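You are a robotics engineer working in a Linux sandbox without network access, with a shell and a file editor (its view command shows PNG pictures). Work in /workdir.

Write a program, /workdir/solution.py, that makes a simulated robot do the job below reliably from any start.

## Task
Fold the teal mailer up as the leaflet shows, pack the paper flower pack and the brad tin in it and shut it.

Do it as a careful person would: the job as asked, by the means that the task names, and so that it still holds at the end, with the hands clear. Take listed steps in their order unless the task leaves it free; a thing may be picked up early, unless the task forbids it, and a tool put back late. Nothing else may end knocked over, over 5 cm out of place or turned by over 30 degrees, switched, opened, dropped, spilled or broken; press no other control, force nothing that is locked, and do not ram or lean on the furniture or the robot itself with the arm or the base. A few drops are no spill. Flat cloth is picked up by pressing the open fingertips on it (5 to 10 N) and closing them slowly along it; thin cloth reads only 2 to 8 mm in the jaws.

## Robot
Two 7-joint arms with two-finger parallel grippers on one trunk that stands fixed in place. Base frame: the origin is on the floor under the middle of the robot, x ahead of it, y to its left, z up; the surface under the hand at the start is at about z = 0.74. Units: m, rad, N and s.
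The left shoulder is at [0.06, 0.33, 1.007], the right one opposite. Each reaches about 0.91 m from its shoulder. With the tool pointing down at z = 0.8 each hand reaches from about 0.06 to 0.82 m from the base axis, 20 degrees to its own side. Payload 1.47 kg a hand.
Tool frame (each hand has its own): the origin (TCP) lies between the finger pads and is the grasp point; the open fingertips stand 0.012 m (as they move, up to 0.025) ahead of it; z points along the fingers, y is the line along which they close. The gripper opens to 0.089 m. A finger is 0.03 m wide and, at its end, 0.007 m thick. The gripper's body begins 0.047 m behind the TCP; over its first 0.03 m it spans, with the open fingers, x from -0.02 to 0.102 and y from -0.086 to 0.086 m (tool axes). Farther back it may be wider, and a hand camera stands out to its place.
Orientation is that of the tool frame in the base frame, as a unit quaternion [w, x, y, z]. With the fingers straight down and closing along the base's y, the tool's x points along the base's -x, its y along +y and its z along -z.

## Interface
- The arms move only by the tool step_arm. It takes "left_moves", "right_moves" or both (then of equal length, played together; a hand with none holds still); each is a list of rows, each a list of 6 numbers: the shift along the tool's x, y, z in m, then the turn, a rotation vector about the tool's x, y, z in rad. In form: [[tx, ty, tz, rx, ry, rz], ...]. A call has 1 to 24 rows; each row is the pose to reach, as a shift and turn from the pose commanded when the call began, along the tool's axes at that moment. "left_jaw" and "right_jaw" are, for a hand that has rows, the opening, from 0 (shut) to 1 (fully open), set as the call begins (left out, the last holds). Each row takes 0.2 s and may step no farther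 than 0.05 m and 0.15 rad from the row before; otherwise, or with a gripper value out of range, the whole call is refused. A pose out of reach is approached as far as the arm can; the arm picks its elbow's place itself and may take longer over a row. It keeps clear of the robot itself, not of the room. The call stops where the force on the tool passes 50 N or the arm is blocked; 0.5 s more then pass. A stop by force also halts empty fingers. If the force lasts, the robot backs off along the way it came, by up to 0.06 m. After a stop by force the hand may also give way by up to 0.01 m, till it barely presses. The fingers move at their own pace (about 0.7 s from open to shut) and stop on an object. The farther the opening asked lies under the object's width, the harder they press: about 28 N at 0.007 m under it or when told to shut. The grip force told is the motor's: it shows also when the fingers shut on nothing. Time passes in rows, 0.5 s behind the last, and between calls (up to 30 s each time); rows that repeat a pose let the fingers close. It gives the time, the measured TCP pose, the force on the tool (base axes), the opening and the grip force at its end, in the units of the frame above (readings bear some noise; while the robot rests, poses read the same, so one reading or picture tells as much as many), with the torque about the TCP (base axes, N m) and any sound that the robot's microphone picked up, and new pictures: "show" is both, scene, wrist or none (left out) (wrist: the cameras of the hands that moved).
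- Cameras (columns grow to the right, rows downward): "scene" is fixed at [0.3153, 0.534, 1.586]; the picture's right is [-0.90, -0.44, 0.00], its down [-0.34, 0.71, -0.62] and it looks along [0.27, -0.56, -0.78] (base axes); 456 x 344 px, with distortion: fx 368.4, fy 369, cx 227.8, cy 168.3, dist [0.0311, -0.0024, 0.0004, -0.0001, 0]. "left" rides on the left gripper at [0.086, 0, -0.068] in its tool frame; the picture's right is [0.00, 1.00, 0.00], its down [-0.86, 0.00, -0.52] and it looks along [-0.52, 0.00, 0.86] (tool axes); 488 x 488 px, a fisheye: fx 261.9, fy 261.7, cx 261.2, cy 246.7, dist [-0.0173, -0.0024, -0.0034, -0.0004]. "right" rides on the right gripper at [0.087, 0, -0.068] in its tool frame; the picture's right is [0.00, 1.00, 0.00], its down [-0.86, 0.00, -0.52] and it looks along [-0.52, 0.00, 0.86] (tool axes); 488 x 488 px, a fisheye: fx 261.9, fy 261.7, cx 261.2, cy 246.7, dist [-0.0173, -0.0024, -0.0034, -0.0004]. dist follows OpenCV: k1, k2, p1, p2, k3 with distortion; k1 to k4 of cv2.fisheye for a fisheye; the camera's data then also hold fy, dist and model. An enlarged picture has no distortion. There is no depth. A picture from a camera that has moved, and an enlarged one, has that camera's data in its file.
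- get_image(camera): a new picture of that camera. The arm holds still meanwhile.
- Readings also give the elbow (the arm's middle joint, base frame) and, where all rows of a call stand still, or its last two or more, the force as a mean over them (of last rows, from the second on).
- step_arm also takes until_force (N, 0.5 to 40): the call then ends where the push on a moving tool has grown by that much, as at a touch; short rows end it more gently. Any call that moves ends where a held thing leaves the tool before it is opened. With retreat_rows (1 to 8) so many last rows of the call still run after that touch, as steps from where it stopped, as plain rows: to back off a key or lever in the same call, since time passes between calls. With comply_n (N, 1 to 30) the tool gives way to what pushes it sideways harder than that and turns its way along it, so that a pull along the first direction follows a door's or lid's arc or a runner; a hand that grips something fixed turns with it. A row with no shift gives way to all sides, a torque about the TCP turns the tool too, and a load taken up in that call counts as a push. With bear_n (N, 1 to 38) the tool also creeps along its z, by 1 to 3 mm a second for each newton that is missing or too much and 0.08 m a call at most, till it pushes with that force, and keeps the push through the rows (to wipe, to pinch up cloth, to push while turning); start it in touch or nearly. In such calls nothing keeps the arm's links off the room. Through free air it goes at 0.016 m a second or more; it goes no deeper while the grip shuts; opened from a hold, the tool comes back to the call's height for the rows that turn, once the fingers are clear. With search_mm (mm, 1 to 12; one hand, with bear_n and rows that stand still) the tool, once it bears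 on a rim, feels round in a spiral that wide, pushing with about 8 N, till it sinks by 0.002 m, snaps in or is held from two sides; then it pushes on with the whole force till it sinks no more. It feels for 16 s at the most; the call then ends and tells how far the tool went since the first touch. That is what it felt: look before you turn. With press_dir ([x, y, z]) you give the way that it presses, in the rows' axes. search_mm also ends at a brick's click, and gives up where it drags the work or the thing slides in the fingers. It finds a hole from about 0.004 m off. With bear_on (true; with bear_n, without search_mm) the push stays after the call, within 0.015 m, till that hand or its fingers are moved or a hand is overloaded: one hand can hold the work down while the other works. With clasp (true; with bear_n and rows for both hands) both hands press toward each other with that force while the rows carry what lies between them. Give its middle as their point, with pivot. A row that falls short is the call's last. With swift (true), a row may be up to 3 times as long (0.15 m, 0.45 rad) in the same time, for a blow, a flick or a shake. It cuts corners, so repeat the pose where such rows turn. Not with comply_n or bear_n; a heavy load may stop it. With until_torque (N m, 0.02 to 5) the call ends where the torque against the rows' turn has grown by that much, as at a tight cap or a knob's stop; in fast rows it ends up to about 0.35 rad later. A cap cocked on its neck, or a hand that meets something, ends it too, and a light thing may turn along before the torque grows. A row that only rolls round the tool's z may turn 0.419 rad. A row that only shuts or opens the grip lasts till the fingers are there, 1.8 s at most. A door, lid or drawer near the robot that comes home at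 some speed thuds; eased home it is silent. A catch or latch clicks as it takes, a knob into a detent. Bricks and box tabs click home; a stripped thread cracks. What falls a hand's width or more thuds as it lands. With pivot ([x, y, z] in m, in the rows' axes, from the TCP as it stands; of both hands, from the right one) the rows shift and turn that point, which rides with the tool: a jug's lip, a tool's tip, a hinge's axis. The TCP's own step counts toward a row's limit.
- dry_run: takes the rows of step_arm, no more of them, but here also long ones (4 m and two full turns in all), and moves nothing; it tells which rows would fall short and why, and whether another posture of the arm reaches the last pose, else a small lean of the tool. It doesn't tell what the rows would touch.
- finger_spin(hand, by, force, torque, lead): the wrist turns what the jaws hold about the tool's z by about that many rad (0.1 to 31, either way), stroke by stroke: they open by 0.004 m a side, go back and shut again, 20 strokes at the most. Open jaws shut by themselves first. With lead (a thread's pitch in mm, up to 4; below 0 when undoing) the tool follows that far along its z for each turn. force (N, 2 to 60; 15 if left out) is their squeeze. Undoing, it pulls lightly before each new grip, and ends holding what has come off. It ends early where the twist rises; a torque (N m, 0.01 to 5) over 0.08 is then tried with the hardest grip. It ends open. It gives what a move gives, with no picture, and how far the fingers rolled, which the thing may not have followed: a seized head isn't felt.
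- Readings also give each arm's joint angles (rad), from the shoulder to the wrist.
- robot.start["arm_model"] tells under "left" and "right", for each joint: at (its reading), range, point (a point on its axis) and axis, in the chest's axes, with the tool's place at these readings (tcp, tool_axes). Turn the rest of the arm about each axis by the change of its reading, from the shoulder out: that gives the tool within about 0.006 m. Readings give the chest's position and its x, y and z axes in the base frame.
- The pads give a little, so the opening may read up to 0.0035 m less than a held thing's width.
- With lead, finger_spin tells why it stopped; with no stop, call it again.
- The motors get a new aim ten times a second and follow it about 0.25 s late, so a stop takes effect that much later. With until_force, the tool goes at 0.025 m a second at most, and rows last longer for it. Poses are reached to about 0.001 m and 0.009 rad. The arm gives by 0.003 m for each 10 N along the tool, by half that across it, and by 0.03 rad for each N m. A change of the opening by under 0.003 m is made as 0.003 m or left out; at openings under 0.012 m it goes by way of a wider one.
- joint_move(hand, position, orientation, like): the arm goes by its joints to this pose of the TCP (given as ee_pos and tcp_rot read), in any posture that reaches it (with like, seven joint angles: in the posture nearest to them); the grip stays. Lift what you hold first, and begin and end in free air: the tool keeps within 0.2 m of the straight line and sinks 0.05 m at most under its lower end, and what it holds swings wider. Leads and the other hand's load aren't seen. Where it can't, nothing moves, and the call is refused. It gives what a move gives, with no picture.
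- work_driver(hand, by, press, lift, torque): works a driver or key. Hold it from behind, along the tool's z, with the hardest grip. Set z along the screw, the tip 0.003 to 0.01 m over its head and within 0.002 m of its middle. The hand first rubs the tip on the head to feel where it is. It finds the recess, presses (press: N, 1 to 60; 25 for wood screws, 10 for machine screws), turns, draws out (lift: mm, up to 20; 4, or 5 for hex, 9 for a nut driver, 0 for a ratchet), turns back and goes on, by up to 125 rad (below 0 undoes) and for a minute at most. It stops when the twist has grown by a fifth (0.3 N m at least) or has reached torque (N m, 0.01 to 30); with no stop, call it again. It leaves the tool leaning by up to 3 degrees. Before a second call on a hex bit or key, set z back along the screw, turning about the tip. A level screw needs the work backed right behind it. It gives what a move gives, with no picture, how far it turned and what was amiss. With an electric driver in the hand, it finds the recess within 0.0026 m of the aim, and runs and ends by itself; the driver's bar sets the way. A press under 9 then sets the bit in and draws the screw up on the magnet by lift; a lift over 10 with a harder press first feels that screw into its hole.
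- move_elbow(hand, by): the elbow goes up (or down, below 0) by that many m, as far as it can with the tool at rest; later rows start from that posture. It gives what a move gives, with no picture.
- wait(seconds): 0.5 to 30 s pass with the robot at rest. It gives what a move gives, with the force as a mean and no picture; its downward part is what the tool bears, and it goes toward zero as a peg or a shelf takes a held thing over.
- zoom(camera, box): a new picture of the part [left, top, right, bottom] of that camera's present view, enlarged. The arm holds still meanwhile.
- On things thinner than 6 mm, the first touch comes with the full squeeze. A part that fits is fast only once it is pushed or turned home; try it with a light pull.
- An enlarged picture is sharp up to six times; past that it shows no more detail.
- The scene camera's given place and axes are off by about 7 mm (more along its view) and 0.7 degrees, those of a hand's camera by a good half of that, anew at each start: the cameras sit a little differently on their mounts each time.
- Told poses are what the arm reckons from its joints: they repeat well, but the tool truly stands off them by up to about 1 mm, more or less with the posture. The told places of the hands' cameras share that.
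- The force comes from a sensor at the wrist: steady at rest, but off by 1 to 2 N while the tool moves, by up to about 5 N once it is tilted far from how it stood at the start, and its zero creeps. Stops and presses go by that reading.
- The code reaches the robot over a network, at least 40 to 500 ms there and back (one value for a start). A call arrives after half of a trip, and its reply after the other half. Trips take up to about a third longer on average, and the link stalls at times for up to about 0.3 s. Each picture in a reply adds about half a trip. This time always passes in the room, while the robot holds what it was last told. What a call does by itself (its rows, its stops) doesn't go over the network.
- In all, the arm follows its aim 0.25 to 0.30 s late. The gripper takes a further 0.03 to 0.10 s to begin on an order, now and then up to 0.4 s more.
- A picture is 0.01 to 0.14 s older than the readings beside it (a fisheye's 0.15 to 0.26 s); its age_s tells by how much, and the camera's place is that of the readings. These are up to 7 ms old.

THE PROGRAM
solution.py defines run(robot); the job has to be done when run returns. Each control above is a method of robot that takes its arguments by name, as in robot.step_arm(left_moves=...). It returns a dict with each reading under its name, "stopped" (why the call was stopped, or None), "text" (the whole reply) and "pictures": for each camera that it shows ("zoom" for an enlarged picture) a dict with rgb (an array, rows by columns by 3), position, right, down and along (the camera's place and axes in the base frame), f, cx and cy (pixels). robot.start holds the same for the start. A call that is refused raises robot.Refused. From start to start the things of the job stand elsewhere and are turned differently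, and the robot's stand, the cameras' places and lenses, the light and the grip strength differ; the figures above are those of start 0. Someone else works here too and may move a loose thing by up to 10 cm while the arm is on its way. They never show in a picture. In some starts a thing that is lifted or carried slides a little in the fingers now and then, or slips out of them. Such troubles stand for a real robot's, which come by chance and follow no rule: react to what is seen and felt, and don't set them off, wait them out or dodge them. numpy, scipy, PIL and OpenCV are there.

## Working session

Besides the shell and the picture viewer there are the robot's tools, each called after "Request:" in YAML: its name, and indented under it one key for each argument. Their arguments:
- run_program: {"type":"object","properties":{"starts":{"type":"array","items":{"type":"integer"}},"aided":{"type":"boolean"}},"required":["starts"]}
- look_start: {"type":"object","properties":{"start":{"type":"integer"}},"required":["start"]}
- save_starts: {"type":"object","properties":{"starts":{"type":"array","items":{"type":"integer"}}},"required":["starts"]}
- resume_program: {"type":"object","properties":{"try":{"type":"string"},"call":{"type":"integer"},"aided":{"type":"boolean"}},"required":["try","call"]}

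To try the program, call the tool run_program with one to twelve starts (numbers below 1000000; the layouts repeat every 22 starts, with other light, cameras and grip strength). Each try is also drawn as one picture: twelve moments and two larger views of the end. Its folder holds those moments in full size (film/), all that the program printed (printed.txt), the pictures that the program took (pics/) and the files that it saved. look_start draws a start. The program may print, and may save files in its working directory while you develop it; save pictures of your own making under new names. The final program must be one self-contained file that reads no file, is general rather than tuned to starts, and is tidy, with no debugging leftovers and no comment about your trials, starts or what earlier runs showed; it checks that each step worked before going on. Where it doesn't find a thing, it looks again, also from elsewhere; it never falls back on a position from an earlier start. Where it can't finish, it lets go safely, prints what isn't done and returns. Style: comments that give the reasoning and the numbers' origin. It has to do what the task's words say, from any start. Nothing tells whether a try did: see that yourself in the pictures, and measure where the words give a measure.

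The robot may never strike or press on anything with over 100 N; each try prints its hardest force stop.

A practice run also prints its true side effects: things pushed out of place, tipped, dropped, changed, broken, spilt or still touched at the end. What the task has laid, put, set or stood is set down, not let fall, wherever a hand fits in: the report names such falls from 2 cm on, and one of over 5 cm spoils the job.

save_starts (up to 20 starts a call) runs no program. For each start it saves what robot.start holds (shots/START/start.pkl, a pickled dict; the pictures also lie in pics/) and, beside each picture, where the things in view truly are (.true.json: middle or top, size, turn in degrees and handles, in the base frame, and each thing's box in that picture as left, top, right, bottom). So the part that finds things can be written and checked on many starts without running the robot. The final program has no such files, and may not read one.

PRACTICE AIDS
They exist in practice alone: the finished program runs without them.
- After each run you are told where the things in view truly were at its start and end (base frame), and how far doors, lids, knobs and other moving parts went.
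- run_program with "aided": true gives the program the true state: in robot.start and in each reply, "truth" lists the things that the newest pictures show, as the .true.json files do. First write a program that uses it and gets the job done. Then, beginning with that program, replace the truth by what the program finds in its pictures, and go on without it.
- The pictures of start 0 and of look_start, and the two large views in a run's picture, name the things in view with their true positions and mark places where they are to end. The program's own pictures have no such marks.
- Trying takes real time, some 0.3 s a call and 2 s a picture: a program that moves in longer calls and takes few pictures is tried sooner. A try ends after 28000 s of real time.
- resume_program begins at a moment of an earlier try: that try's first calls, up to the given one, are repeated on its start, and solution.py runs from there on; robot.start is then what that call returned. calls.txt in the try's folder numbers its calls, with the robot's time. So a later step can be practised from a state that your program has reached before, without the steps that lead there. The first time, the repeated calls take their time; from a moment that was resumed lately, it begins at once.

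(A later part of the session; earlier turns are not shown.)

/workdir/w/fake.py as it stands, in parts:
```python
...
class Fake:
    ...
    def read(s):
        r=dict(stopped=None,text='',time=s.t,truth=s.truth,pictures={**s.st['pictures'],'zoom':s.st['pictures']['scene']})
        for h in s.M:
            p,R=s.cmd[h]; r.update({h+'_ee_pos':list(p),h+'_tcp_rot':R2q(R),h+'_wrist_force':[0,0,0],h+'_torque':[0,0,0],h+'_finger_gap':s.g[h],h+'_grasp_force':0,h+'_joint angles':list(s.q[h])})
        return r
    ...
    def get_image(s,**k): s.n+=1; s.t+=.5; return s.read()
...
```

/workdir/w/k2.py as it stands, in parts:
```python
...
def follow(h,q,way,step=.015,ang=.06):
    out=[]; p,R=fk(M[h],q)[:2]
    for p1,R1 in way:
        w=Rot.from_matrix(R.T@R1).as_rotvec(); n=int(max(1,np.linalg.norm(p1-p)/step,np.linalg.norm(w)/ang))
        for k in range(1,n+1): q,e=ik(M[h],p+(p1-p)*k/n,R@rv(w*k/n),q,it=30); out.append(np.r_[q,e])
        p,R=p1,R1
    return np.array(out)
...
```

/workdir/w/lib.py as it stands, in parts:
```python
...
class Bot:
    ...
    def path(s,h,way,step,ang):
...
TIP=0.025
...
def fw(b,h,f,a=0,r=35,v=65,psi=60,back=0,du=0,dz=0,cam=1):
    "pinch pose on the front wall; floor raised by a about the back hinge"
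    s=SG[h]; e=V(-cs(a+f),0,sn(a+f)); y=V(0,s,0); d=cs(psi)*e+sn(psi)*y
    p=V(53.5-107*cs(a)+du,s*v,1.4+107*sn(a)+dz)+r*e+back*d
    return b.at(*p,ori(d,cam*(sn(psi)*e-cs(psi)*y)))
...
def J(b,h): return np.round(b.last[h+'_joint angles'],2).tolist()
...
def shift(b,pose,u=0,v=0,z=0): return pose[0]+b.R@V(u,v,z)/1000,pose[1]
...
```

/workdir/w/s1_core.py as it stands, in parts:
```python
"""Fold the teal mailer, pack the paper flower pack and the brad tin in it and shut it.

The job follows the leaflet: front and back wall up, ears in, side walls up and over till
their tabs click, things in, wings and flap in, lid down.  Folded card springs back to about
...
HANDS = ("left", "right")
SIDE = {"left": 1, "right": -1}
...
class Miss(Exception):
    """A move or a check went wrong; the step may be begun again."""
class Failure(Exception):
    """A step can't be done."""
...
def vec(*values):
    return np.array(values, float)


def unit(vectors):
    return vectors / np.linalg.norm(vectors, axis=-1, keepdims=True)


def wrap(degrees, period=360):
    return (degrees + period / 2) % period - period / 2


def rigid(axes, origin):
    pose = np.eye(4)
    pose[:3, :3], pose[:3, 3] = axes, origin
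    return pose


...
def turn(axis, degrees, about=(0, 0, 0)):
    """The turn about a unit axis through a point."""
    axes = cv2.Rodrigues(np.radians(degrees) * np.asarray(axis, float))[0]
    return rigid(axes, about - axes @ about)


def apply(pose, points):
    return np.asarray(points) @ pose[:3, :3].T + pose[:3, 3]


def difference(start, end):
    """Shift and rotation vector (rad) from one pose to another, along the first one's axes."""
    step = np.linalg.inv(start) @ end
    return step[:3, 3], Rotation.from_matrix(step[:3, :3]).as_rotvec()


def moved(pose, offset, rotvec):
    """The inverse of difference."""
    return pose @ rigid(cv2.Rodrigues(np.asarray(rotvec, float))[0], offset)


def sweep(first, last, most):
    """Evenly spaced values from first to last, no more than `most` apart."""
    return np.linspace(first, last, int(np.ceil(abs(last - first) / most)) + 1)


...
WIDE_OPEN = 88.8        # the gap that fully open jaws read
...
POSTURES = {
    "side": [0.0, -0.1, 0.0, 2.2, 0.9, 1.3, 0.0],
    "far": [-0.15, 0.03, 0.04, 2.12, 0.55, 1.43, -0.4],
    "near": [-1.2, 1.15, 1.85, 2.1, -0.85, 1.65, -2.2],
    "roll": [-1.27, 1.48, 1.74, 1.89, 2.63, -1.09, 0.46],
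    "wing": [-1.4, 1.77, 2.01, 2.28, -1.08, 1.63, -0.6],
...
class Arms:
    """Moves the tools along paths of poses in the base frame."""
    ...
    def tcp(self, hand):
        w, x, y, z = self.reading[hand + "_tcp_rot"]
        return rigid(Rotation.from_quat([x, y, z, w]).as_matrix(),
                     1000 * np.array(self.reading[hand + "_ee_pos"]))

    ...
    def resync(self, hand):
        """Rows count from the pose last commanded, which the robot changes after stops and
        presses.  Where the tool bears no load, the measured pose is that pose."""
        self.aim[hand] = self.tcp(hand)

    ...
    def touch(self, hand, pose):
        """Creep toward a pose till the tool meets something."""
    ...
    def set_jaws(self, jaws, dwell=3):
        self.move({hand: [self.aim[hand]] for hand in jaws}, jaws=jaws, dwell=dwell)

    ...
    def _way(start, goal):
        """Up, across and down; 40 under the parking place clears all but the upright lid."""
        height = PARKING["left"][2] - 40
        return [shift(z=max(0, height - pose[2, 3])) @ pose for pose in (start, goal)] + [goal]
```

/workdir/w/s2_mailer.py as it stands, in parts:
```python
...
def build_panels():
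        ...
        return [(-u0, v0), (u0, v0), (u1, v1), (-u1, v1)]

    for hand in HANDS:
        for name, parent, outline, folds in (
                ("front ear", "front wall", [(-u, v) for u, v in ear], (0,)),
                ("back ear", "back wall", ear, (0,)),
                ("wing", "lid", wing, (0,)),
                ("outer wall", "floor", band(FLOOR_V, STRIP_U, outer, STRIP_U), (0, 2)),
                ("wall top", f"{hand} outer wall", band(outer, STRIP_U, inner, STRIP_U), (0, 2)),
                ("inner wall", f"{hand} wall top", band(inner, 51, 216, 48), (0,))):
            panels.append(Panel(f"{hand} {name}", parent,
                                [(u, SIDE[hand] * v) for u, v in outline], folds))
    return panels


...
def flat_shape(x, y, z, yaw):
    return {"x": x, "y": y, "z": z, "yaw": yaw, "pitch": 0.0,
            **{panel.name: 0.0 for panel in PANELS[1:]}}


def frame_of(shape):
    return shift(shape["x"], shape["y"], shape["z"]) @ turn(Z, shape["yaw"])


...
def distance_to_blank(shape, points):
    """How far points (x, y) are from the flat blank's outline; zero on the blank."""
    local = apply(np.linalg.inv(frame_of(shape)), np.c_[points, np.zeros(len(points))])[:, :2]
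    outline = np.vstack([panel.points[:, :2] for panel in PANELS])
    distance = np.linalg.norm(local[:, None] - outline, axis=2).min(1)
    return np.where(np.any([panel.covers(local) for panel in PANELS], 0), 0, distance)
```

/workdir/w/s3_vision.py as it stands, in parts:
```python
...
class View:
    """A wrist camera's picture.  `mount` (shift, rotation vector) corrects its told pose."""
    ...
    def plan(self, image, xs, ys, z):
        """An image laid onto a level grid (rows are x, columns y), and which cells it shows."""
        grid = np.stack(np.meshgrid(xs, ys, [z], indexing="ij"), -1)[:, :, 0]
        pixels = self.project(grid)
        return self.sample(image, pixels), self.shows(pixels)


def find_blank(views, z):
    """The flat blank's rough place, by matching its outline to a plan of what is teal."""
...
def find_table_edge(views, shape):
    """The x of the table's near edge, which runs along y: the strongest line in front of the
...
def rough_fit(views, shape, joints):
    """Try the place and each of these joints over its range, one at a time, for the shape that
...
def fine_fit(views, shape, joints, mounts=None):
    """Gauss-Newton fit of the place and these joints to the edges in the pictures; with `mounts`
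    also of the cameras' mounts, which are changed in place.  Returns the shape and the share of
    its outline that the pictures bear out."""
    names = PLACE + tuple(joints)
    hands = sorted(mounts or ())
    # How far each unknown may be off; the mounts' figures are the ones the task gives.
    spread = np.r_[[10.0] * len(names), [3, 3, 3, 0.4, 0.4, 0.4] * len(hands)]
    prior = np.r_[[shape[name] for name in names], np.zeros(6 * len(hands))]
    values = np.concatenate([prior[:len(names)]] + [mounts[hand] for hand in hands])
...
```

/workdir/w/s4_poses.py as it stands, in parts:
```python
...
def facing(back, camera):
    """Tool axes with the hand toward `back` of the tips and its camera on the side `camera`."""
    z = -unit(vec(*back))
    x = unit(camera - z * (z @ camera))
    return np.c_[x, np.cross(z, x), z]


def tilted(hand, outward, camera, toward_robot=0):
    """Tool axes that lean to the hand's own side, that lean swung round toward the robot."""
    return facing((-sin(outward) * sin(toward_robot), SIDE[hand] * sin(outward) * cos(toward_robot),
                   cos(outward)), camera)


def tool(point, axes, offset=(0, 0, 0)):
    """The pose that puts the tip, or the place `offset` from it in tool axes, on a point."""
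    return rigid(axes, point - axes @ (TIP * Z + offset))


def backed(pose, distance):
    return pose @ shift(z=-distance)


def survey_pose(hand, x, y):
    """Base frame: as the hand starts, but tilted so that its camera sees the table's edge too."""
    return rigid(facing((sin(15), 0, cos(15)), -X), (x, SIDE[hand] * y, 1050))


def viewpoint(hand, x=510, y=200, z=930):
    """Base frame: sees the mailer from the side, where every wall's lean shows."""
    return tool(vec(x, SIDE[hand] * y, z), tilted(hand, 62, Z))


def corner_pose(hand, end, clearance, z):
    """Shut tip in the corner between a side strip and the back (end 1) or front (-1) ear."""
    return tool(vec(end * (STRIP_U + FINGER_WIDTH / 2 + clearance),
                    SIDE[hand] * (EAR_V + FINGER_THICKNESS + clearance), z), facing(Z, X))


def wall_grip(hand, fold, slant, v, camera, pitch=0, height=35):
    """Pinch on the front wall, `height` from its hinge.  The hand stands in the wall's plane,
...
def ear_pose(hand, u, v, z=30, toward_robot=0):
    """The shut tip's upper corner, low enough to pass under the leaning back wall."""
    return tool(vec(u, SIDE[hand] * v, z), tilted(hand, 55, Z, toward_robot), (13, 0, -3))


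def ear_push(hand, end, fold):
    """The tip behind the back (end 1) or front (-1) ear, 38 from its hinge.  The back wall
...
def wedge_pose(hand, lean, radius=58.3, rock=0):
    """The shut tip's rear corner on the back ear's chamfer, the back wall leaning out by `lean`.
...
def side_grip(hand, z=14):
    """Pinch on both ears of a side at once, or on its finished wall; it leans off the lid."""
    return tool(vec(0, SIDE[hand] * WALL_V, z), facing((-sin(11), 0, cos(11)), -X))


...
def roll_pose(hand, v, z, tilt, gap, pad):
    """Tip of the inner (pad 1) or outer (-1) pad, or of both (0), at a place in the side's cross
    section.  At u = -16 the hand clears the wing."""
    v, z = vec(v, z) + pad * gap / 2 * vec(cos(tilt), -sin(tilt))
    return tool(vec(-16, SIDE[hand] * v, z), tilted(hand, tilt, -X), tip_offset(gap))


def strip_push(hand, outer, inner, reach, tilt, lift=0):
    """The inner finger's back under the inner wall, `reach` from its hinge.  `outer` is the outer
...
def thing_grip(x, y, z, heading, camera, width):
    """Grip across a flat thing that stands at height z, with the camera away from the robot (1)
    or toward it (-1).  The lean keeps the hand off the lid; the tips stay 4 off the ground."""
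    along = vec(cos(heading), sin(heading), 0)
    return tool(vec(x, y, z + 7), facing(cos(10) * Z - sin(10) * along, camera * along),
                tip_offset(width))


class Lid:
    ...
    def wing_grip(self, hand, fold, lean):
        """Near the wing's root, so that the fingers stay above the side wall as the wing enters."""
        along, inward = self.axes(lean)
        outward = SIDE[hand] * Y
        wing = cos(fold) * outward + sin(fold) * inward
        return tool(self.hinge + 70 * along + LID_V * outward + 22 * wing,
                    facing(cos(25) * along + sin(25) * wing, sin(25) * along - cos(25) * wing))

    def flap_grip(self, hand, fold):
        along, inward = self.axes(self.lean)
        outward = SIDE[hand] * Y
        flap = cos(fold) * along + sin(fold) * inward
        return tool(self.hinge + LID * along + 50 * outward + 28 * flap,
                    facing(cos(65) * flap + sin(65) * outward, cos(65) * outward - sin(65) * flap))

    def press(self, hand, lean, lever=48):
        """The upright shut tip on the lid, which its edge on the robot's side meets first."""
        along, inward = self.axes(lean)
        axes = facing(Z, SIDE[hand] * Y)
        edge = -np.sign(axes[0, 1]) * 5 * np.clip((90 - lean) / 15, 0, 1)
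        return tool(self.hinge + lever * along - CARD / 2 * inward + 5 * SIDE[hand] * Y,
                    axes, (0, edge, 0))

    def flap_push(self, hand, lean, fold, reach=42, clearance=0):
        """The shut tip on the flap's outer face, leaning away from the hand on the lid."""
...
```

```bash
cd /workdir; cat >> w/s3_vision.py <<'E'


class Thing:
    """One of the things to pack.  `tint` tells from colours, divided by the table's, how much
    they are its own (0 to 1); `slot` is where along the mailer it is to lie."""

    HEIGHT = 18

    def __init__(self, name, length, width, tint, slot):
        self.name, self.length, self.width, self.tint, self.slot = name, length, width, tint, slot
        self.place = None       # x, y and the heading of its length

    @property
    def hand(self):
        return "left" if self.place[1] > 0 else "right"

    def find(self, views, z):
        """Its place, from the outline round its colour in a plan at half its height."""
        xs, ys = np.arange(250, 850.0), np.arange(-650, 650.0)
        best = (0.25, None)
        for view in views:
            rgb, shown = view.plan(view.rgb, xs, ys, z + self.HEIGHT / 2)
            bare = shown & (rgb[..., 0] >= rgb[..., 1]) & (rgb[..., 1] > 70)
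            if not bare.any():
                continue
            colours = cv2.GaussianBlur(rgb, (0, 0), 1) / np.median(rgb[bare], axis=0) + 0.08
            mask = np.uint8((self.tint(*colours.transpose(2, 0, 1)) > 0.5) & shown)
            mask = cv2.morphologyEx(mask, cv2.MORPH_CLOSE, np.ones((9, 9), np.uint8))
            for contour in cv2.findContours(mask, cv2.RETR_EXTERNAL, cv2.CHAIN_APPROX_SIMPLE)[0]:
                (column, row), (a, b), angle = cv2.minAreaRect(contour)
                place = vec(xs[0] + row, ys[0] + column, wrap(-angle + (90 if a > b else 0), 180))
                off = (abs(max(a, b) / self.length - 1) + abs(min(a, b) / self.width - 1)) / 2
                if off < best[0]:
                    best = (off, place)
        return best[1]


def pink(red, green, blue):
    return ((red + blue) / (2 * green) - 1.03) / 0.1


def gold(red, green, blue):
    return (np.minimum(red, green) / blue - 1.1) / 0.3
E
cat > w/s5_task.py <<'E'


# ---------------------------------------------------------------------------------------------
# The job
# ---------------------------------------------------------------------------------------------

TRIES = 4
TABLE_Z = 740               # as the task gives it; a touch corrects it
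WALLS = ("front wall", "back wall")
LID_PARTS = ("lid", "flap", "left wing", "right wing")


def ears(hand):
    return f"{hand} front ear", f"{hand} back ear"


def strip(hand):
    return f"{hand} outer wall", f"{hand} wall top", f"{hand} inner wall"


class Job:
    def __init__(self, robot):
        self.arms = Arms(robot)
        self.mounts = {hand: np.zeros(6) for hand in HANDS}
        self.shape = None
        self.edge = None
        # Side by side, each clear of the wings (|v| 74) and of the fingers that set the next down.
        self.things = [Thing("paper flower pack", 75, 46, pink, 41),
                       Thing("brad tin", 45, 45, gold, -18)]

    def steps(self):
        """In order: what is to be done, how, the joints that it moves and what shows it done."""
        def over(angle, *joints):
            return lambda: all(self.shape[joint] > angle for joint in joints)

        yield "front wall up", self.raise_front_wall, WALLS[:1], over(35, "front wall")
        yield "back wall up", self.raise_back_wall, ("pitch",) + WALLS, self.back_wall_stands
        for hand in HANDS:
            yield (f"{hand} ears in", lambda: self.fold_ears(hand), WALLS + ears(hand),
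                   over(85, *ears(hand)))
        for hand in HANDS[::-1]:
            yield (f"{hand} side wall locked", lambda: self.fold_side(hand), WALLS + strip(hand),
                   over(78, *WALLS, strip(hand)[0]))
        for thing in self.things:
            yield f"{thing.name} packed", lambda: self.pack(thing), (), lambda: self.packed(thing)
        yield "flap creased", self.crease_flap, LID_PARTS, over(35, "flap")
        yield "lid shut", self.shut_lid, LID_PARTS, over(82, "lid", "flap")

    def run(self):
        self.survey()
        for name, action, joints, done in self.steps():
            for _ in range(TRIES):
                try:
                    action()
                except Miss as miss:
                    print(f"{name}: {miss}")
                    self.let_go()
                self.look(joints)
                if done():
                    break
            else:
                raise Failure(name)

    # -- Moves in the mailer's frame --------------------------------------------------------

    def move(self, paths, **options):
        frame = frame_of(self.shape)
        self.arms.move({hand: [frame @ pose for pose in path] for hand, path in paths.items()},
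                       **options)

    def travel(self, goals, posture, jaws):
        frame = frame_of(self.shape)
        self.arms.travel({hand: frame @ pose for hand, pose in goals.items()}, posture, jaws)

    def pinch(self, hand, pose, posture, jaws=30, standoff=60):
        """Slide open fingers over card, ready to stop if they meet its edge, and shut them."""
        self.travel({hand: backed(pose, standoff)}, posture, jaws)
        self.move({hand: [pose]}, until_force=8)
        self.shut_on_card(hand)

    def shut_on_card(self, hand):
        self.arms.set_jaws({hand: 0})

    def unpinch(self, hand, standoff=70):
        self.arms.set_jaws({hand: max(24, self.arms.gap(hand) + 14)}, dwell=1)
        self.arms.move({hand: [backed(self.arms.aim[hand], standoff)]}, step=20)

    def pin(self, hand, point, axes, posture, force):
        """Hold flat card down with the shut tip, till the hand is next moved."""
        self.travel({hand: tool(point + 40 * Z, axes)}, posture, 0)
        self.move({hand: [tool(point + 12 * Z, axes)]}, step=8)
        self.arms.touch(hand, frame_of(self.shape) @ tool(point - 6 * Z, axes))
        self.arms.move({hand: [self.arms.aim[hand]]}, dwell=4, bear_n=force, bear_on=True,
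                       press_dir=(-self.arms.aim[hand][2, :3]).tolist())
        self.arms.resync(hand)

    def lift_off(self, hand, height=40):
        self.arms.move({hand: [shift(z=height) @ self.arms.aim[hand]]}, step=15)
        self.arms.resync(hand)

    def let_go(self):
        """Open each hand and draw it back along its fingers."""
        for hand in HANDS:
            if self.arms.tcp(hand)[2, 3] < PARKING[hand][2] - 50:
                try:
                    self.unpinch(hand)
                except Miss as miss:
                    print(f"letting go: {miss}")

    # -- Looking ------------------------------------------------------------------------------

    def views(self, hands=HANDS):
        return [View(hand, self.arms.robot.get_image(camera=hand)["pictures"][hand],
                     self.mounts[hand]) for hand in hands]

    def survey(self):
        """Find the blank and the table's edge.  The blank's known outline, seen from two
        directions, also shows how each camera sits on its mount."""
        for x, y in ((530, 180), (600, 300), (480, 140)):
            self.arms.move({hand: [survey_pose(hand, x, y)] for hand in HANDS},
                           jaws=dict.fromkeys(HANDS, WIDE_OPEN), dwell=1)
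            above = self.views()
            self.shape = find_blank(above, TABLE_Z)
            if self.shape is None:
                continue
            self.arms.travel({hand: viewpoint(hand) for hand in HANDS}, "side", WIDE_OPEN)
            self.shape, match = fine_fit(above + self.views(), self.shape, (), self.mounts)
            self.edge = find_table_edge(above, self.shape)
            for thing in self.things:
                thing.place = thing.find(above, TABLE_Z)
            if match > 0.6 and self.edge is not None:
                return
        raise Failure("the flat mailer found")

    def look(self, joints):
        """With both hands free: the mailer's place and these of its joints."""
        for place in ((510, 200, 930), (540, 260, 1010)):
            self.arms.travel({hand: viewpoint(hand, *place) for hand in HANDS}, "side", WIDE_OPEN)
            views = self.views()
            shape, match = fine_fit(views, rough_fit(views, self.shape, joints), joints)
            if match > 0.6:
                self.shape = shape
                return
        raise Failure("the mailer found again")

    def check_back_wall(self):
        """The strip's back edge passes between the wing and the ear's corner only while the back
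        wall stands within about 2.5 degrees of 88."""
        self.shape, _ = fine_fit(self.views(), self.shape, WALLS[1:])
        if not 85.5 < self.shape["back wall"] < 91:
            raise Miss(f"the back wall stands at {self.shape['back wall']:.0f} degrees")

    # -- Where the work is done -------------------------------------------------------------

    def station(self, name):
        """Square to the robot on its middle line: with the front wall over the table's edge, near
        enough to reach across the lid, or far enough out for the hands to pass the trunk."""
        x = {"edge": self.edge + FLOOR_U + 16,
             "swing": np.clip(self.edge + 70, 445, 490),
             "fold": max(495, self.edge + 75)}[name]
        return {"x": x, "y": 0.0, "yaw": 0.0}

    def way_to(self, place):
        """Shapes along the straight way from where the mailer is."""
        return [{**self.shape, **{name: (1 - k) * self.shape[name] + k * place[name]
                                  for name in PLACE}} for k in np.linspace(0, 1, 9)]

    def is_at(self, place):
        return all(abs(self.shape[name] - place[name]) < limit
                   for name, limit in zip(PLACE, (6, 20, 4)))

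    # -- The things ---------------------------------------------------------------------------

    def spot_for(self, thing, shapes):
        """The nearest place where a thing is clear of the blank in all these shapes, and of the
        hands, which roll the sides low over the table up to 50 beyond the mailer's middle."""
        side = SIDE[thing.hand]
        spots = np.array([thing.place[:2]] + [(x, side * y) for x in range(600, 700, 10)
                                               for y in range(240, 500, 10)])
        margin = thing.length / 2 + 20
        clear = (spots[:, 0] > self.station("fold")["x"] + 50 + margin) & (np.abs(spots[:, 1]) > 235)
        clear &= np.linalg.norm(spots - (60, side * 330), axis=1) < 640
        for shape in shapes:
            clear &= distance_to_blank(shape, spots) > margin
        if not clear.any():
            raise Failure(f"room found for the {thing.name}")
        return min(spots[clear], key=lambda spot: np.linalg.norm(spot - thing.place[:2]))

    def grip_pose(self, thing, camera, place=None):
        x, y, heading = thing.place if place is None else place
        if thing.length == thing.width:
            heading = 0
        return thing_grip(x, y, self.shape["z"], heading, camera, thing.width)

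    def search(self, thing):
        """Look down on the table from one place after another."""
        for x, y in ((520, 300), (520, -300), (460, 480), (460, -480), (520, 100)):
            hand = "left" if y > 0 else "right"
            self.arms.travel({hand: rigid(facing(Z, -X), (x, y, 1040))}, "near", WIDE_OPEN)
            thing.place = thing.find(self.views([hand]), self.shape["z"])
            if thing.place is not None:
                return
        raise Failure(f"the {thing.name} found")

    def pick(self, thing, camera):
        """Hover over a thing till a picture finds it where the hand is, then take it."""
        hand, posture = thing.hand, "far" if camera > 0 else "near"
        self.arms.travel({hand: shift(z=110) @ self.grip_pose(thing, camera)}, posture, WIDE_OPEN)
        for height in (45, 45, 45):
            expected = thing.place
            thing.place = thing.find(self.views([hand]), self.shape["z"])
            if thing.place is None:
                raise Miss(f"the {thing.name} isn't where it was")
            self.arms.move({hand: [shift(z=height) @ self.grip_pose(thing, camera)]}, dwell=1)
        self.arms.move({hand: [self.grip_pose(thing, camera)]}, until_force=5,
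                       jaws={hand: thing.width + 26})
        self.arms.set_jaws({hand: thing.width - 6})
        self.check_grip(hand, thing)
        return hand

    def check_grip(self, hand, thing):
        if abs(self.arms.gap(hand) - thing.width + 1) > 3.5:
            raise Miss(f"the {thing.name} isn't in the jaws")

    def set_down(self, hand, thing, pose):
        self.arms.move({hand: [shift(z=6) @ pose]}, until_force=5)
        try:
            self.arms.touch(hand, shift(z=-3) @ pose)
        except Miss:
            pass
        self.arms.set_jaws({hand: thing.width + 5})

    def set_aside(self, thing, spot):
        hand = self.pick(thing, 1)
        goal = self.grip_pose(thing, 1, (*spot, 0))
        self.arms.move({hand: [shift(z=9) @ pose for pose in (self.arms.aim[hand], goal)]}, step=20)
        self.check_grip(hand, thing)
        self.set_down(hand, thing, goal)
        thing.place = vec(*spot, 0)
        self.lift_off(hand)

    def tidy(self, thing, shapes=()):
        """Leave a thing out of the way, and lying so that it can be packed."""
        if thing.place is None:
            self.search(thing)
        spot = self.spot_for(thing, shapes)
        askew = thing.length > thing.width and abs(thing.place[2]) > 20
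        if askew or np.linalg.norm(spot - thing.place[:2]) > 0:
            self.set_aside(thing, spot)

    def pack(self, thing):
        """The finger links are too wide to take a thing farther than 20 from the middle, so the
        shut tip pushes it the rest of the way."""
        if thing.place is None:
            self.search(thing)
        if thing.length > thing.width and abs(thing.place[2]) > 20:
            self.tidy(thing)
        hand = self.pick(thing, -1)
        v = np.clip(thing.slot, -18, 18)
        inside = frame_of(self.shape) @ thing_grip(2, v, CARD, 0, -1, thing.width)
        self.arms.move({hand: [shift(z=WALL + 15) @ pose for pose in (self.arms.aim[hand], inside)]},
                       step=25)
        self.check_grip(hand, thing)
        self.set_down(hand, thing, inside)
        self.lift_off(hand, WALL + 15)
        if v != thing.slot:
            def tip(centre, z):
                behind = np.sign(v) * (thing.width / 2 + FINGER_THICKNESS)
                return thing_grip(2, centre - behind, z, 0, -1, 0)

            self.move({hand: [tip(0.6 * v, WALL)]}, jaws={hand: 0}, dwell=2)
            self.move({hand: [tip(0.6 * v, CARD)]}, until_force=5)
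            self.move({hand: [tip(thing.slot, CARD)]}, until_force=5)
            self.move({hand: [tip(thing.slot - 0.2 * v, CARD), tip(0, WALL + 20)]}, step=20)

    def packed(self, thing):
        return True

    # -- Front and back wall ----------------------------------------------------------------

    def bring_to_edge(self):
        """Friction alone doesn't move the blank truly, so two shut tips, just off the table, cage
        it by opposite corners and carry it."""
        way = self.way_to(self.station("edge"))
        for thing in self.things:
            self.tidy(thing, way + [{**self.shape, **self.station("fold")}])
        self.look(())
        way = self.way_to(self.station("edge"))

        def corners(end, clearance, heights):
            return {hand: corner_pose(hand, end * SIDE[hand], clearance, heights[hand])
                    for hand in HANDS}

        def level(z):
            return dict.fromkeys(HANDS, z)

        def strain(end):
            tips = {hand: (frame_of(self.shape) @ pose)[:2, 3]
                    for hand, pose in corners(end, 6, level(0)).items()}
            return max(np.linalg.norm(tip - (60, SIDE[hand] * 330))
                       + 1000 * (tip[0] < self.edge + 5) for hand, tip in tips.items())

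        end = min((1, -1), key=strain)
        self.travel(corners(end, 6, level(40)), "far", 0)
        self.move({hand: [pose] for hand, pose in corners(end, 6, level(7)).items()}, until_force=5)
        heights = {}
        for hand, pose in corners(end, 6, level(-6)).items():
            self.arms.touch(hand, frame_of(self.shape) @ pose)
            heights[hand] = apply(self.arms.tcp(hand), TIP * Z)[2] - self.shape["z"] + 0.4
            self.lift_off(hand, 7)
        self.move({hand: [pose] for hand, pose in corners(end, 6, heights).items()}, step=4)
        self.move({hand: [pose] for hand, pose in corners(end, 0.5, heights).items()}, step=3)
        self.arms.move({hand: [frame_of(shape) @ pose for shape in way]
                        for hand, pose in corners(end, 0.5, heights).items()}, step=8)
        self.shape = way[-1]
        self.move({hand: [corners(end, 6, heights)[hand], corners(end, 6, level(30))[hand]]
                   for hand in HANDS}, step=10)
        self.look(())

    def raise_front_wall(self):
        """The right hand pins the floor.  The left one hooks a finger under the overhanging wall,
        lets its edge ride into the jaws and pinches it."""
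        if not self.is_at(self.station("edge")):
            self.bring_to_edge()
        if not self.is_at(self.station("edge")):
            raise Miss("the blank isn't at the table's edge")
        self.pin("right", vec(15, -45, CARD), tilted("right", 15, X), "far", 22)

        def fork(under, height=26):
            return (shift(*(-under * vec(sin(45), 0, cos(45))))
                    @ wall_grip("left", 45, height=height, **FORK))

        self.travel({"left": shift(-15, 0, 60) @ fork(30)}, "fork", 50)
        self.move({"left": [shift(x=-15) @ fork(30)]}, until_force=6)
        self.move({"left": [fork(28), fork(0), fork(0, 35)]}, step=6)
        self.shut_on_card("left")
        self.move({"left": [wall_grip("left", fold, **FORK) for fold in sweep(45, 90, 7)]})
        self.shape["front wall"] = 90
        self.lift_off("right", 80)
        self.release_front_wall("left", FORK, "swing")

    def grip_front_wall(self, hand, grip, posture):
        fold, pitch = self.shape["front wall"], self.shape["pitch"]
        self.pinch(hand, wall_grip(hand, fold, pitch=pitch, **grip), posture, 36, 80)
        self.move({hand: [wall_grip(hand, fold + k * (90 - fold), pitch=(1 - k) * pitch, **grip)
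                          for k in np.linspace(0, 1, 8)]}, step=15)
        self.shape.update({"front wall": 90, "pitch": 0})

    def carry(self, hand, grip, station):
        self.shape.update(self.station(station))
        self.move({hand: [wall_grip(hand, 90, **grip)]}, step=10)

    def release_front_wall(self, hand, grip, station):
        """Ease the wall back to where it rests, so that it doesn't snap from the fingers."""
        self.carry(hand, grip, station)
        self.move({hand: [wall_grip(hand, fold, **grip) for fold in sweep(90, 55, 7)]})
        self.unpinch(hand)
        self.shape["front wall"] = 52

    def raise_back_wall(self):
        """With the flap pinned, the floor is swung over onto the lid by its front wall, which
        unfolds meanwhile to spare the wrist.  Bent by 143, the back wall then rests at about 67."""
        self.grip_front_wall("right", SWING, "swing")
        self.carry("right", SWING, "swing")
        self.pin("left", vec(248, 35, CARD), tilted("left", 15, Y), "flap pin", 12)

        def swing(first, last):
            self.move({"right": [wall_grip("right", 90 - 58 * pitch / 140, pitch=pitch, **SWING)
                                 for pitch in sweep(first, last, 5)]}, step=15)

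        swing(0, 143)
        swing(143, 80)
        self.move({"left": [tool(vec(*point), tilted("left", 15, Y)) for point in
                            ((248, 35, 25), (248, 200, 60), (100, 260, 150))]})
        swing(80, 0)
        self.shape["back wall"] = 67
        self.release_front_wall("right", SWING, "fold")

    def back_wall_stands(self):
        return self.shape["back wall"] > 55 and abs(self.shape["pitch"]) < 5

    # -- Ears and sides -----------------------------------------------------------------------

    def fold_ears(self, hand):
        """Each ear is swept almost onto its wall, from where it springs back to about 95."""
        holder = OTHER[hand]
        self.grip_front_wall(holder, VISE, "side")
        self.carry(holder, VISE, "fold")
        self.travel({hand: ear_pose(hand, 95, 180, 60)}, "side", 0)
        for end, u, most in ((1, 95, 170), (-1, -75, 165)):
            self.move({hand: [ear_pose(hand, u, 170), ear_pose(hand, u, 122)]}, step=12)
            self.move({hand: [ear_push(hand, end, fold) for fold in sweep(-10, most, 9)]}, step=8)
            self.move({hand: [ear_push(hand, end, fold) for fold in sweep(most, 70, 12)]
                       + [ear_pose(hand, end * 25, 170, 45)]}, step=15)
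        self.shape.update({"back wall": 62, **dict.fromkeys(ears(hand), 95)})
        self.release_front_wall(holder, VISE, "fold")

    def square_walls(self, hand):
        """This hand rights the back wall and wedges both walls; the other one then leaves the
        front wall and pinches the far ears together, which holds the walls up."""
        holder = OTHER[hand]
        self.grip_front_wall(holder, VISE, "side")
        self.carry(holder, VISE, "fold")
        lean = 90 - self.shape["back wall"]
        self.travel({hand: shift(x=-20) @ wedge_pose(hand, lean, 100)}, "near", 0)
        self.move({hand: [wedge_pose(hand, lean, 66)]}, until_force=6)
        wedged = shift(z=-2) @ wedge_pose(hand, 1.5, rock=4.5)
        self.move({hand: [wedge_pose(hand, angle) for angle in sweep(lean, 1.5, 5)] + [wedged]},
                  step=3)
        self.unpinch(holder, 80)
        self.pinch(holder, side_grip(holder), "near", 40, 80)
        self.move({hand: [shift(z=32) @ wedged, shift(-20, 80 * SIDE[hand], 72) @ wedged]}, step=20)
        self.shape.update(dict.fromkeys(WALLS, 88))
        self.arms.travel({hand: viewpoint(hand)}, "side", WIDE_OPEN)
        self.check_back_wall()

    def fold_side(self, hand):
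        holder = OTHER[hand]
        first = self.shape[strip(holder)[0]] < 78
        if first:
            self.square_walls(hand)
        else:
            self.pinch(holder, side_grip(holder), "near", 30, 80)

        def tipped(lift):
            """The holder tips the mailer about its own side, to make room under the strip."""
            return turn(X, SIDE[hand] * lift, (0, SIDE[holder] * FLOOR_V, 0)) @ side_grip(holder)

        under = shift(z=-14) @ strip_push(hand, 15, 0, 45, 62, 15)
        self.travel({hand: shift(0, SIDE[hand] * 50, 84) @ under}, "roll", ROLL_GAP)
        self.move({holder: [tipped(lift) for lift in (5, 10, 15)]})
        self.move({hand: [shift(y=SIDE[hand] * 45) @ under, under]}, step=12)
        shares = np.linspace(0, 1, 11)
        self.move({holder: [tipped(15 * (1 - k)) for k in shares],
                   hand: [shift(z=-14 * (1 - k)) @ strip_push(hand, 15 + 35 * k, 0, 45, 62, 15 * (1 - k))
                          for k in shares]})
        self.shape[strip(hand)[0]] = 50
        if first:
            self.check_back_wall()

        # The outer wall comes up, then the inner wall goes over till the jaws straddle both.
        self.move({hand: [strip_push(hand, 50 + 40 * k, 0, 45, 62 - 17 * k) for k in shares]
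                   + [strip_push(hand, 90, 45 * k, 45 - 9 * k, 45 - 7 * k) for k in shares]
                   + [strip_push(hand, 90, 45 + 45 * k, 36 - 9 * k, 38 - 8 * k) for k in shares]})
        self.move({hand: [roll_pose(hand, 90.2, z, tilt, ROLL_GAP, -1)
                          for z, tilt in ((44, 24), (34, 14), (24, 4), (8, 0))]}, step=3)
        # Gripped this low, the tabs are squeezed across the floor to their slots.
        for gap in (26, 18, 10, 0):
            self.move({hand: [roll_pose(hand, 90, 8, 0, max(gap + 2, 9), -1)]},
                      jaws={hand: gap}, step=3, dwell=2)
        self.arms.set_jaws({hand: 24}, dwell=1)
        self.lift_off(hand, 70)
        # A press of about 17 N on the wall's top clicks them home.
        self.arms.set_jaws({hand: 0}, dwell=2)
        self.move({hand: [roll_pose(hand, 82, z, 0, 0, 0) for z in (66, 57)]}, step=3)
        self.move({hand: [roll_pose(hand, 85, 90, 0, 0, 0)]}, step=10)
        self.unpinch(holder, 80)
        self.shape.update(dict.fromkeys(strip(hand), 90))

    # -- Lid ----------------------------------------------------------------------------------

    def crease_flap(self):
        """The left hand holds the lid by its wing.  Bent by 100, the flap rests at about 50."""
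        lid = Lid(self.shape)
        self.pinch("left", lid.wing_grip("left", self.shape["left wing"], lid.lean), "wing")
        self.pinch("right", lid.flap_grip("right", self.shape["flap"]), "flap")
        folds = np.r_[sweep(self.shape["flap"], 100, 7), sweep(100, 52, 7)]
        self.move({"right": [lid.flap_grip("right", fold) for fold in folds]})
        self.unpinch("right")
        self.unpinch("left")
        self.shape["flap"] = 50

    def shut_lid(self):
        """Both hands fold the wings in and lower the lid by them.  The lid would spring up again,
        so the right hand takes it over from above before the left one goes to tuck the flap."""
        lid = Lid(self.shape)
        for hand in HANDS:
            self.pinch(hand, lid.wing_grip(hand, self.shape[hand + " wing"], lid.lean), "wing")
        self.move({hand: [lid.wing_grip(hand, (1 - k) * self.shape[hand + " wing"] + k * 92,
                                        (1 - k) * lid.lean) for k in np.linspace(0, 1, 16)]
                   + [lid.wing_grip(hand, 92, lean) for lean in sweep(0, 54, 5)]
                   + [lid.wing_grip(hand, 88, 54)] for hand in HANDS})

        def leave_wing(hand):
            beside = shift(y=3 * SIDE[hand]) @ lid.wing_grip(hand, 88, 54)
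            away = shift(y=47 * SIDE[hand]) @ backed(beside, 42)
            self.move({hand: [beside]}, jaws={hand: 22}, dwell=1)
            self.move({hand: [backed(beside, 42), away, shift(z=70) @ away]}, step=12)

        # From a lean of 50 on, the tip's friction also keeps the mailer from sliding away.
        leave_wing("right")
        self.travel({"right": shift(z=30) @ lid.press("right", 56)}, "press", 0)
        self.move({"right": [lid.press("right", 56)]}, step=5)
        leave_wing("left")
        self.arms.resync("left")
        self.move({"left": [lid.flap_push("left", 56, 50, clearance=30)]}, jaws={"left": 0})
        # The flap passes over the front wall at a lean of 56, and is inside it from 60 on.
        tuck = ([(56, fold, 42) for fold in sweep(50, 112, 12)]
                + [(60, 112, 40), (66, 110, 32), (72, 105, 23)])
        self.move({"left": [lid.flap_push("left", *stage) for stage in tuck],
                   "right": [lid.press("right", stage[0]) for stage in tuck]}, step=5)
        clear = lid.flap_push("left", *tuck[-1], clearance=30)
        self.move({"left": [clear, shift(0, 120, 60) @ clear]}, step=20)
        self.move({"right": [lid.press("right", lean) for lean in (78, 84)]}, step=3)
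        home = lid.press("right", 90, 88)
        self.move({"right": [shift(z=15) @ lid.press("right", 90), shift(z=15) @ home,
                             shift(z=-2) @ home]}, step=4)
        self.lift_off("right", 60)
        self.shape.update({"lid": 180 - self.shape["back wall"], **dict.fromkeys(LID_PARTS[1:], 90)})


def run(robot):
    job = Job(robot)
    try:
        job.run()
    except (Failure, Miss) as trouble:
        job.let_go()
        print(f"Not done: {trouble}, and what comes after it.")
E
cat > w/seeds.py <<'E'
import sys,pickle
sys.path.insert(0,'/workdir/w')
from lib import fk,ik,posture
exec(''.join(open(f'/workdir/w/{f}.py').read() for f in ('s1_core','s2_mailer','s3_vision','s4_poses')))
import k2
M=k2.M
def P(T): return T[:3,3]/1000,T[:3,:3]
def seed(name,h,T,j3=0):
    q=posture(M[h],P(T),j3); Q=k2.follow(h,q,[P(t) for t in Arms._way(T,rigid(T[:3,:3],PARKING[h]))],.04,.13)
    print(name,h,np.round(q,2).tolist(),'->',np.round(Q[-1,:7],2).tolist())
F=lambda x:shift(x,0,740)
for h in HANDS: seed('view',h,viewpoint(h))
for f in (52,90): seed('vise','left',F(495)@wall_grip('left',f,**VISE))
seed('ear','left',F(495)@ear_pose('left',95,180,60))
for x in (405,455,505): seed('fork','left',F(x)@wall_grip('left',45,**FORK))
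for f in (52,90): seed('swing','right',F(455)@wall_grip('right',f,**SWING))
seed('flappin','left',F(455)@tool(vec(248,35,3),tilted('left',15,Y)))
seed('far','left',F(520)@corner_pose('left',1,0,0))
E
python3 w/seeds.py
```

```text
view left [-0.21, 0.18, 0.0, 2.16, 1.07, 1.38, -2.34] -> [-0.27, 0.0, -0.05, 2.35, 1.0, 1.44, -2.39]
view right [-0.21, 0.18, 0.0, 2.16, 1.07, 1.38, -2.34] -> [-0.27, 0.0, -0.05, 2.35, 1.0, 1.44, -2.39]
vise left [0.67, 0.17, 0.0, 2.49, -2.79, 0.26, -1.4] -> [0.23, -0.26, -0.44, 2.54, -2.18, -0.46, -2.72]
vise left [0.57, 0.22, 0.0, 2.36, 0.7, 0.47, 1.53] -> [0.37, -0.26, -0.32, 2.39, 0.32, 1.01, 1.46]
ear left [-0.09, 0.62, 0.0, 1.87, 1.11, 1.15, -2.42] -> [-0.17, -0.06, -0.1, 2.36, 0.94, 1.35, -2.31]
fork left [1.1, 0.06, 0.0, 2.71, -1.64, 0.68, 1.04] -> [0.75, -0.68, -0.62, 2.84, -1.51, 0.43, -0.18]
fork left [0.94, 0.12, 0.0, 2.63, -1.77, 0.62, 1.02] -> [0.63, -0.64, -0.52, 2.84, -1.47, 0.35, -0.19]
fork left [0.82, 0.2, 0.0, 2.52, -1.86, 0.57, 0.98] -> [0.54, -0.61, -0.45, 2.85, -1.44, 0.29, -0.21]
swing right [0.18, 0.34, 0.0, 2.71, 2.0, 1.19, 2.51] -> [-0.08, -0.1, -0.3, 2.56, 1.26, 1.34, 3.13]
swing right [0.15, 0.35, 0.0, 2.5, 1.59, 1.11, -2.83] -> [-0.09, 0.03, -0.26, 2.34, 1.03, 1.49, -2.43]
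flappin left [0.36, 1.0, 0.0, 1.13, 0.31, 0.94, 1.75] -> [0.2, -0.25, -0.12, 2.38, 0.27, 1.01, 1.51]
far left [0.34, 0.58, 0.0, 1.85, -0.0, 0.71, 0.34] -> [0.27, -0.24, -0.06, 2.34, -0.02, 1.04, 0.22]
```

```bash
cd /workdir; cat > w/kfake.py <<'E'
"kinematic stand-in for the real program; records per-posture segments"
import sys,pickle,json,glob,inspect
SRC=''.join(open(f'/workdir/w/{f}.py').read() for f in ('s1_core','s2_mailer','s3_vision','s4_poses','s5_task'))
exec(compile(SRC,'prog','exec'))
np.set_printoptions(precision=2,suppress=True,linewidth=200)
MM=pickle.load(open('/workdir/shots/0/start.pkl','rb'))['arm_model']
MD={h:dict(p=np.array(m['point']),a=unit(np.array(m['axis'])),at=np.array(m['at']),tcp=np.array(m['tcp']),ax=np.array(m['tool_axes']).T) for h,m in MM.items()}
RG=np.array(MM['left']['range'])
def fk(h,q):
    m=MD[h]; R=np.eye(3); t=vec(0,0,1.007); P=np.empty((7,3)); A=np.empty((7,3))
    for i in range(7):
        p=m['p'][i]; a=m['a'][i]; P[i]=R@p+t; A[i]=R@a
        Q=cv2.Rodrigues(a*(q[i]-m['at'][i]))[0]; t=P[i]-R@(Q@p); R=R@Q
    return R@m['tcp']+t,R@m['ax'],P,A
def ik(h,T,q,it=40):
    q=np.array(q,float); p=T[:3,3]/1000; R=T[:3,:3]
    for k in range(it):
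        x,Rt,P,A=fk(h,q); e=np.concatenate([p-x,0.3*cv2.Rodrigues(R@Rt.T)[0].ravel()]); n=np.linalg.norm(e)
        if n<4e-4: break
        d=x-P; J=np.vstack([A[:,1]*d[:,2]-A[:,2]*d[:,1],A[:,2]*d[:,0]-A[:,0]*d[:,2],A[:,0]*d[:,1]-A[:,1]*d[:,0],0.3*A.T])
        dq=J.T@np.linalg.solve(J@J.T+1e-4*np.eye(6),e); q=q+dq*min(1,0.3/np.abs(dq).max())
    return q,n
def truth(n):
    T={}
    for f in glob.glob(f'/workdir/shots/{n}/pics/*.true.json'):
        j=json.load(open(f)); j=j['things'] if isinstance(j,dict) else j
        for t in j: T[t['name']]=t
    return T
EDGE=[379,435,383,431,436,328,433,385,337,438,334,339,435,386,434,437,436,388,384,433,339,341]
class Fake:
    class Refused(Exception): pass
    def __init__(s,n):
        s.st=pickle.load(open(f'/workdir/shots/{n}/start.pkl','rb')); s.n=0; s.t=0; s.g={h:.0888 for h in HANDS}
        a=Arms.__new__(Arms); a.reading=s.st; s.cmd={h:a.tcp(h) for h in HANDS}
        s.seg={h:dict(hand=h,name='start',like=s.st[h+'_joint angles'],poses=[s.cmd[h]],where=[''],t=[0]) for h in HANDS}; s.segs=list(s.seg.values())
        s.start=s.read()
    def read(s,stopped=None):
        r=dict(stopped=stopped,text='')
        for h in HANDS:
            x,y,z,w=Rotation.from_matrix(s.cmd[h][:3,:3]).as_quat()
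            r.update({h+'_ee_pos':s.cmd[h][:3,3]/1000,h+'_tcp_rot':[w,x,y,z],h+'_wrist_force':[0,0,0],h+'_finger_gap':s.g[h]})
        return r
    def where(s):
        f=sys._getframe(); o=[]
        while f:
            if f.f_code.co_filename=='prog': o.append(f.f_code.co_name)
            f=f.f_back
        return '>'.join(x for x in o[::-1] if x not in('run','<lambda>','move','_call'))
    def step_arm(s,**k):
        s.n+=1; stop=None; w=s.where()
        for h in HANDS:
            rows=k.get(h+'_moves')
            if rows is None: continue
            assert 1<=len(rows)<=24
            if k.get('until_force')==3: rows=rows[:-3] or rows; stop='touch'
            if h+'_jaw' in k: assert 0<=k[h+'_jaw']<=1; s.g[h]=k[h+'_jaw']*.0888
            T0=s.cmd[h]
            for i,r in enumerate(rows):
                T=moved(T0,1000*vec(*r[:3]),r[3:]); d,a=difference(s.cmd[h],T)
                assert np.linalg.norm(d)<=50 and np.linalg.norm(a)<=.15,'row too long'
                s.cmd[h]=T; g=s.seg[h]; d,a=difference(g['poses'][-1],T)
                if np.linalg.norm(d)>15 or np.linalg.norm(a)>.06: g['poses'].append(T); g['where'].append(w); g['t'].append(s.t+.2*i)
            n=len(rows)
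        s.t+=n*.2+.8; return s.read(stop)
    def joint_move(s,hand,position,orientation,like):
        s.n+=1; w,x,y,z=orientation; T=rigid(Rotation.from_quat([x,y,z,w]).as_matrix(),1000*vec(*position)); s.cmd[hand]=T
        s.t+=4; g=dict(hand=hand,name=[k for k,v in POSTURES.items() if v is like][0],like=like,poses=[T],where=[s.where()],t=[s.t],prev=s.seg[hand]); s.seg[hand]=g; s.segs.append(g)
        return s.read()
class FakeJob(Job):
    def survey(s):
        s.arms.move({h:[survey_pose(h,530,180)] for h in HANDS}); s.arms.travel({h:viewpoint(h) for h in HANDS},'side',WIDE_OPEN)
        T=truth(s.n); m=T['teal mailer']; s.shape=flat_shape(1000*m['centre'][0],1000*m['centre'][1],740,m['yaw']+90); s.edge=EDGE[s.n]
        for t in s.things:
            c=T[t.name]; t.place=vec(1000*c['centre'][0],1000*c['centre'][1],wrap(c['yaw'],180)); t.find=lambda *a,t=t:t.place
    def views(s,hands=HANDS): s.pics+=len(hands)
    def look(s,j): s.arms.travel({h:viewpoint(h) for h in HANDS},'side',WIDE_OPEN); s.views()
    def check_back_wall(s): s.views()
    def check_grip(s,*a): pass
    def check_card(s,*a): pass
    def packed(s,t): return True
    pics=0
def record(n):
    f=Fake(n); j=FakeJob(f); j.n=n
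    try: j.run()
    except Failure as e: print(n,'FAILURE',e)
    f.job=j; return f
def follow(g,like=None):
    h=g['hand']; q,e=ik(h,g['poses'][0],g['like'] if like is None else like,100); out=[np.r_[q,e]]
    for T in g['poses'][1:]:
        q,e=ik(h,T,q,12); out.append(np.r_[q,e])
    return np.array(out)
def margins(g,Q):
    h=g['hand']; q=Q[:,:7]; el=np.array([fk(h,x)[2][3] for x in q[::3]]); y=el[:,1]*SIDE[h]
    dq=np.abs(np.diff(q,axis=0)).max() if len(q)>1 else 0
    return dict(lo=(q-RG[:,0]).min(),hi=(RG[:,1]-q).min(),elz=(el[:,2].min()-.92)*5,ely=(y.min()-.08)*4,dq=(.5-dq)*2,err=.6-200*Q[:,7].max())
if __name__=='__main__':
    for k in ('fork','swing','flap pin','vise'): POSTURES.setdefault(k,[0,0,0,2,0,1,0])
    for n in map(int,sys.argv[1:]):
        f=record(n); print('start',n,'calls',f.n,'time',round(f.t),'pics',f.job.pics); seen=set()
        for g in f.segs:
            Q=follow(g); m=margins(g,Q); w=min(m,key=m.get)
            if m[w]<.1:
                key=(g['hand'],g['name'],w,round(m[w],1))
                if key in seen: continue
                seen.add(key); q=Q[:,:7]
                i={'lo':(q-RG[:,0]).min(1).argmin(),'hi':(RG[:,1]-q).min(1).argmin(),'err':Q[:,7].argmax(),'dq':np.abs(np.diff(q,axis=0)).max(1).argmax() if len(q)>1 else 0}.get(w,0)
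                print('  ',g['hand'],g['name'],w,round(m[w],2),g['where'][i],q[i])
E
cat > w/kplan.py <<'E'
"python w/kplan.py NAME starts... : best like-vector for a posture over all its segments"
import sys; sys.argv,args=sys.argv[:1],sys.argv[1:]
exec(open('/workdir/w/kfake.py').read().split("if __name__")[0])
for k in ('fork','swing','flap pin','vise'): POSTURES.setdefault(k,[0,0,0,2,0,1,0])
segs=[g for n in args[1:] for g in record(int(n)).segs]
for name in args[0].split(','):
    G=[];seen=set()
    for g in segs:
        key=(len(g['poses']),tuple(np.round(np.abs(g['poses'][len(g['poses'])//2][:3,3]))))
        if g['name']==name and key not in seen: seen.add(key); G.append(g)
    G.sort(key=lambda g:-len(g['poses']))
    rng=np.random.default_rng(0); C=[np.array(POSTURES[name])]; h=G[0]['hand']
    for k in range(200):
        q,e=ik(h,G[0]['poses'][0],rng.uniform(RG[:,0]*.6,RG[:,1]*.8),60); q=(q+np.pi)%(2*np.pi)-np.pi
        if e<1e-3 and (q>RG[:,0]).all() and (q<RG[:,1]).all() and fk(h,q)[2][3][2]>.95 and all(np.abs(q-o).max()>.25 for o in C): C.append(q)
        if len(C)>45: break
    res=[]
    for i,q in enumerate(C):
        worst=(9,''); Qs=[]
        for g in G:
            Q=follow(g,q); m=margins(g,Q); w=min(m,key=m.get); worst=min(worst,(m[w],w)); Qs.append(Q)
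            if worst[0]<0 and i: break
        Q=np.vstack(Qs); res.append((worst,q,Q,i))
    print(name,len(G),'segments',len(C),'candidates')
    for w,q,Q,i in [res[0]]+sorted(res[1:],key=lambda r:-r[0][0])[:5]:
        el=np.array([fk(h,x)[2][3] for x in Q[::5,:7]]); y=el[:,1]*SIDE[h]
        print(f"  {'*' if i==0 else ' '}{w[0]:5.2f} {w[1]:3s}",np.round(q,2).tolist(),' '.join(f'{a:.1f}:{b:.1f}' for a,b in zip(Q.min(0)[:7],Q.max(0)[:7])),f'y{y.min():.2f}:{y.max():.2f} z{el[:,2].min():.2f}')
E
python3 - <<'E'
import re
p='/workdir/w/s5_task.py'; s=open(p).read()
s=s.replace('VISE, "side")','VISE, "vise")'); open(p,'w').write(s)
p='/workdir/w/s1_core.py'; s=open(p).read()
s=s.replace('"side": [0.0, -0.1, 0.0, 2.2, 0.9, 1.3, 0.0],','"side": [-0.22, -0.03, -0.07, 2.35, 0.97, 1.4, -2.35],\n    "fork": [0.63, -0.64, -0.52, 2.84, -1.47, 0.35, -0.19],\n    "swing": [-0.09, 0.03, -0.26, 2.34, 1.03, 1.49, -2.43],\n    "vise": [0.37, -0.26, -0.32, 2.39, 0.32, 1.01, 1.46],')
s=s.replace('"far": [-0.15, 0.03, 0.04, 2.12, 0.55, 1.43, -0.4]','"far": [0.27, -0.24, -0.06, 2.34, -0.02, 1.04, 0.22]'); open(p,'w').write(s)
p='/workdir/w/s5_task.py'; s=open(p).read()
s=s.replace('"flap pin", 12','"press", 12'); open(p,'w').write(s)
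E
time python3 w/kfake.py 13 21 19
```

```text
start 13 calls 313 time 738 pics 40
   right start lo -0.11 travel [ 1.25  0.41 -1.23  1.6   0.39  1.67 -3.16]
   right swing lo -0.71 raise_back_wall>grip_front_wall>pinch [ 0.18  0.34 -0.    2.71  2.    1.2  -3.77]
   right vise dq 0.04 fold_ears>release_front_wall [-0.32  0.26  0.85  2.6  -0.23 -0.01  2.23]
   left vise dq 0.04 fold_ears>release_front_wall [-0.32  0.27  0.85  2.6  -0.23 -0.01  2.23]
   right wing hi 0.05 shut_lid>travel>travel [-1.65  1.03  1.87  3.1  -2.72  1.36  2.04]
start 21 calls 314 time 746 pics 40
   left start lo 0.07 travel [ 0.15 -0.03  0.03  2.09  0.05  1.34 -2.98]
   right start hi -0.67  [-0.58  0.52  1.18  1.41 -0.33  1.75  3.72]
   right swing lo -0.73 raise_back_wall>grip_front_wall>pinch [ 0.18  0.33 -0.    2.74  2.01  1.2  -3.79]
   right vise dq 0.04 fold_ears>release_front_wall [-0.32  0.26  0.85  2.6  -0.23 -0.01  2.23]
   left vise dq 0.04 fold_ears>release_front_wall [-0.32  0.27  0.85  2.6  -0.23 -0.01  2.23]
   right wing hi 0.05 shut_lid>travel>travel [-1.65  1.03  1.87  3.1  -2.72  1.36  2.04]
start 19 calls 301 time 721 pics 37
   left start hi -0.55  [-0.41  0.39  0.88  1.42 -0.18  1.71  3.61]
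   right start hi -0.5  [-0.26  0.34  0.67  1.42 -0.11  1.7   3.55]
   right swing err -2.44 raise_back_wall>swing [-0.04  1.68  0.19  0.26  1.14  1.92 -0.57]
   left press dq -0.18 raise_back_wall>pin>travel>travel [0.27 0.82 0.07 1.04 0.21 1.21 1.82]
   right vise dq 0.02 fold_ears>release_front_wall [-0.32  0.3   0.82  2.56 -0.33  0.01  2.29]
   left vise dq 0.02 fold_ears>release_front_wall [-0.32  0.3   0.82  2.56 -0.33  0.01  2.29]
   right wing hi 0.06 shut_lid>travel>travel [-1.95  1.11  1.89  3.1  -2.81  1.1   1.95]
real	0m3.801s
user	0m3.788s
sys	0m0.157s
```

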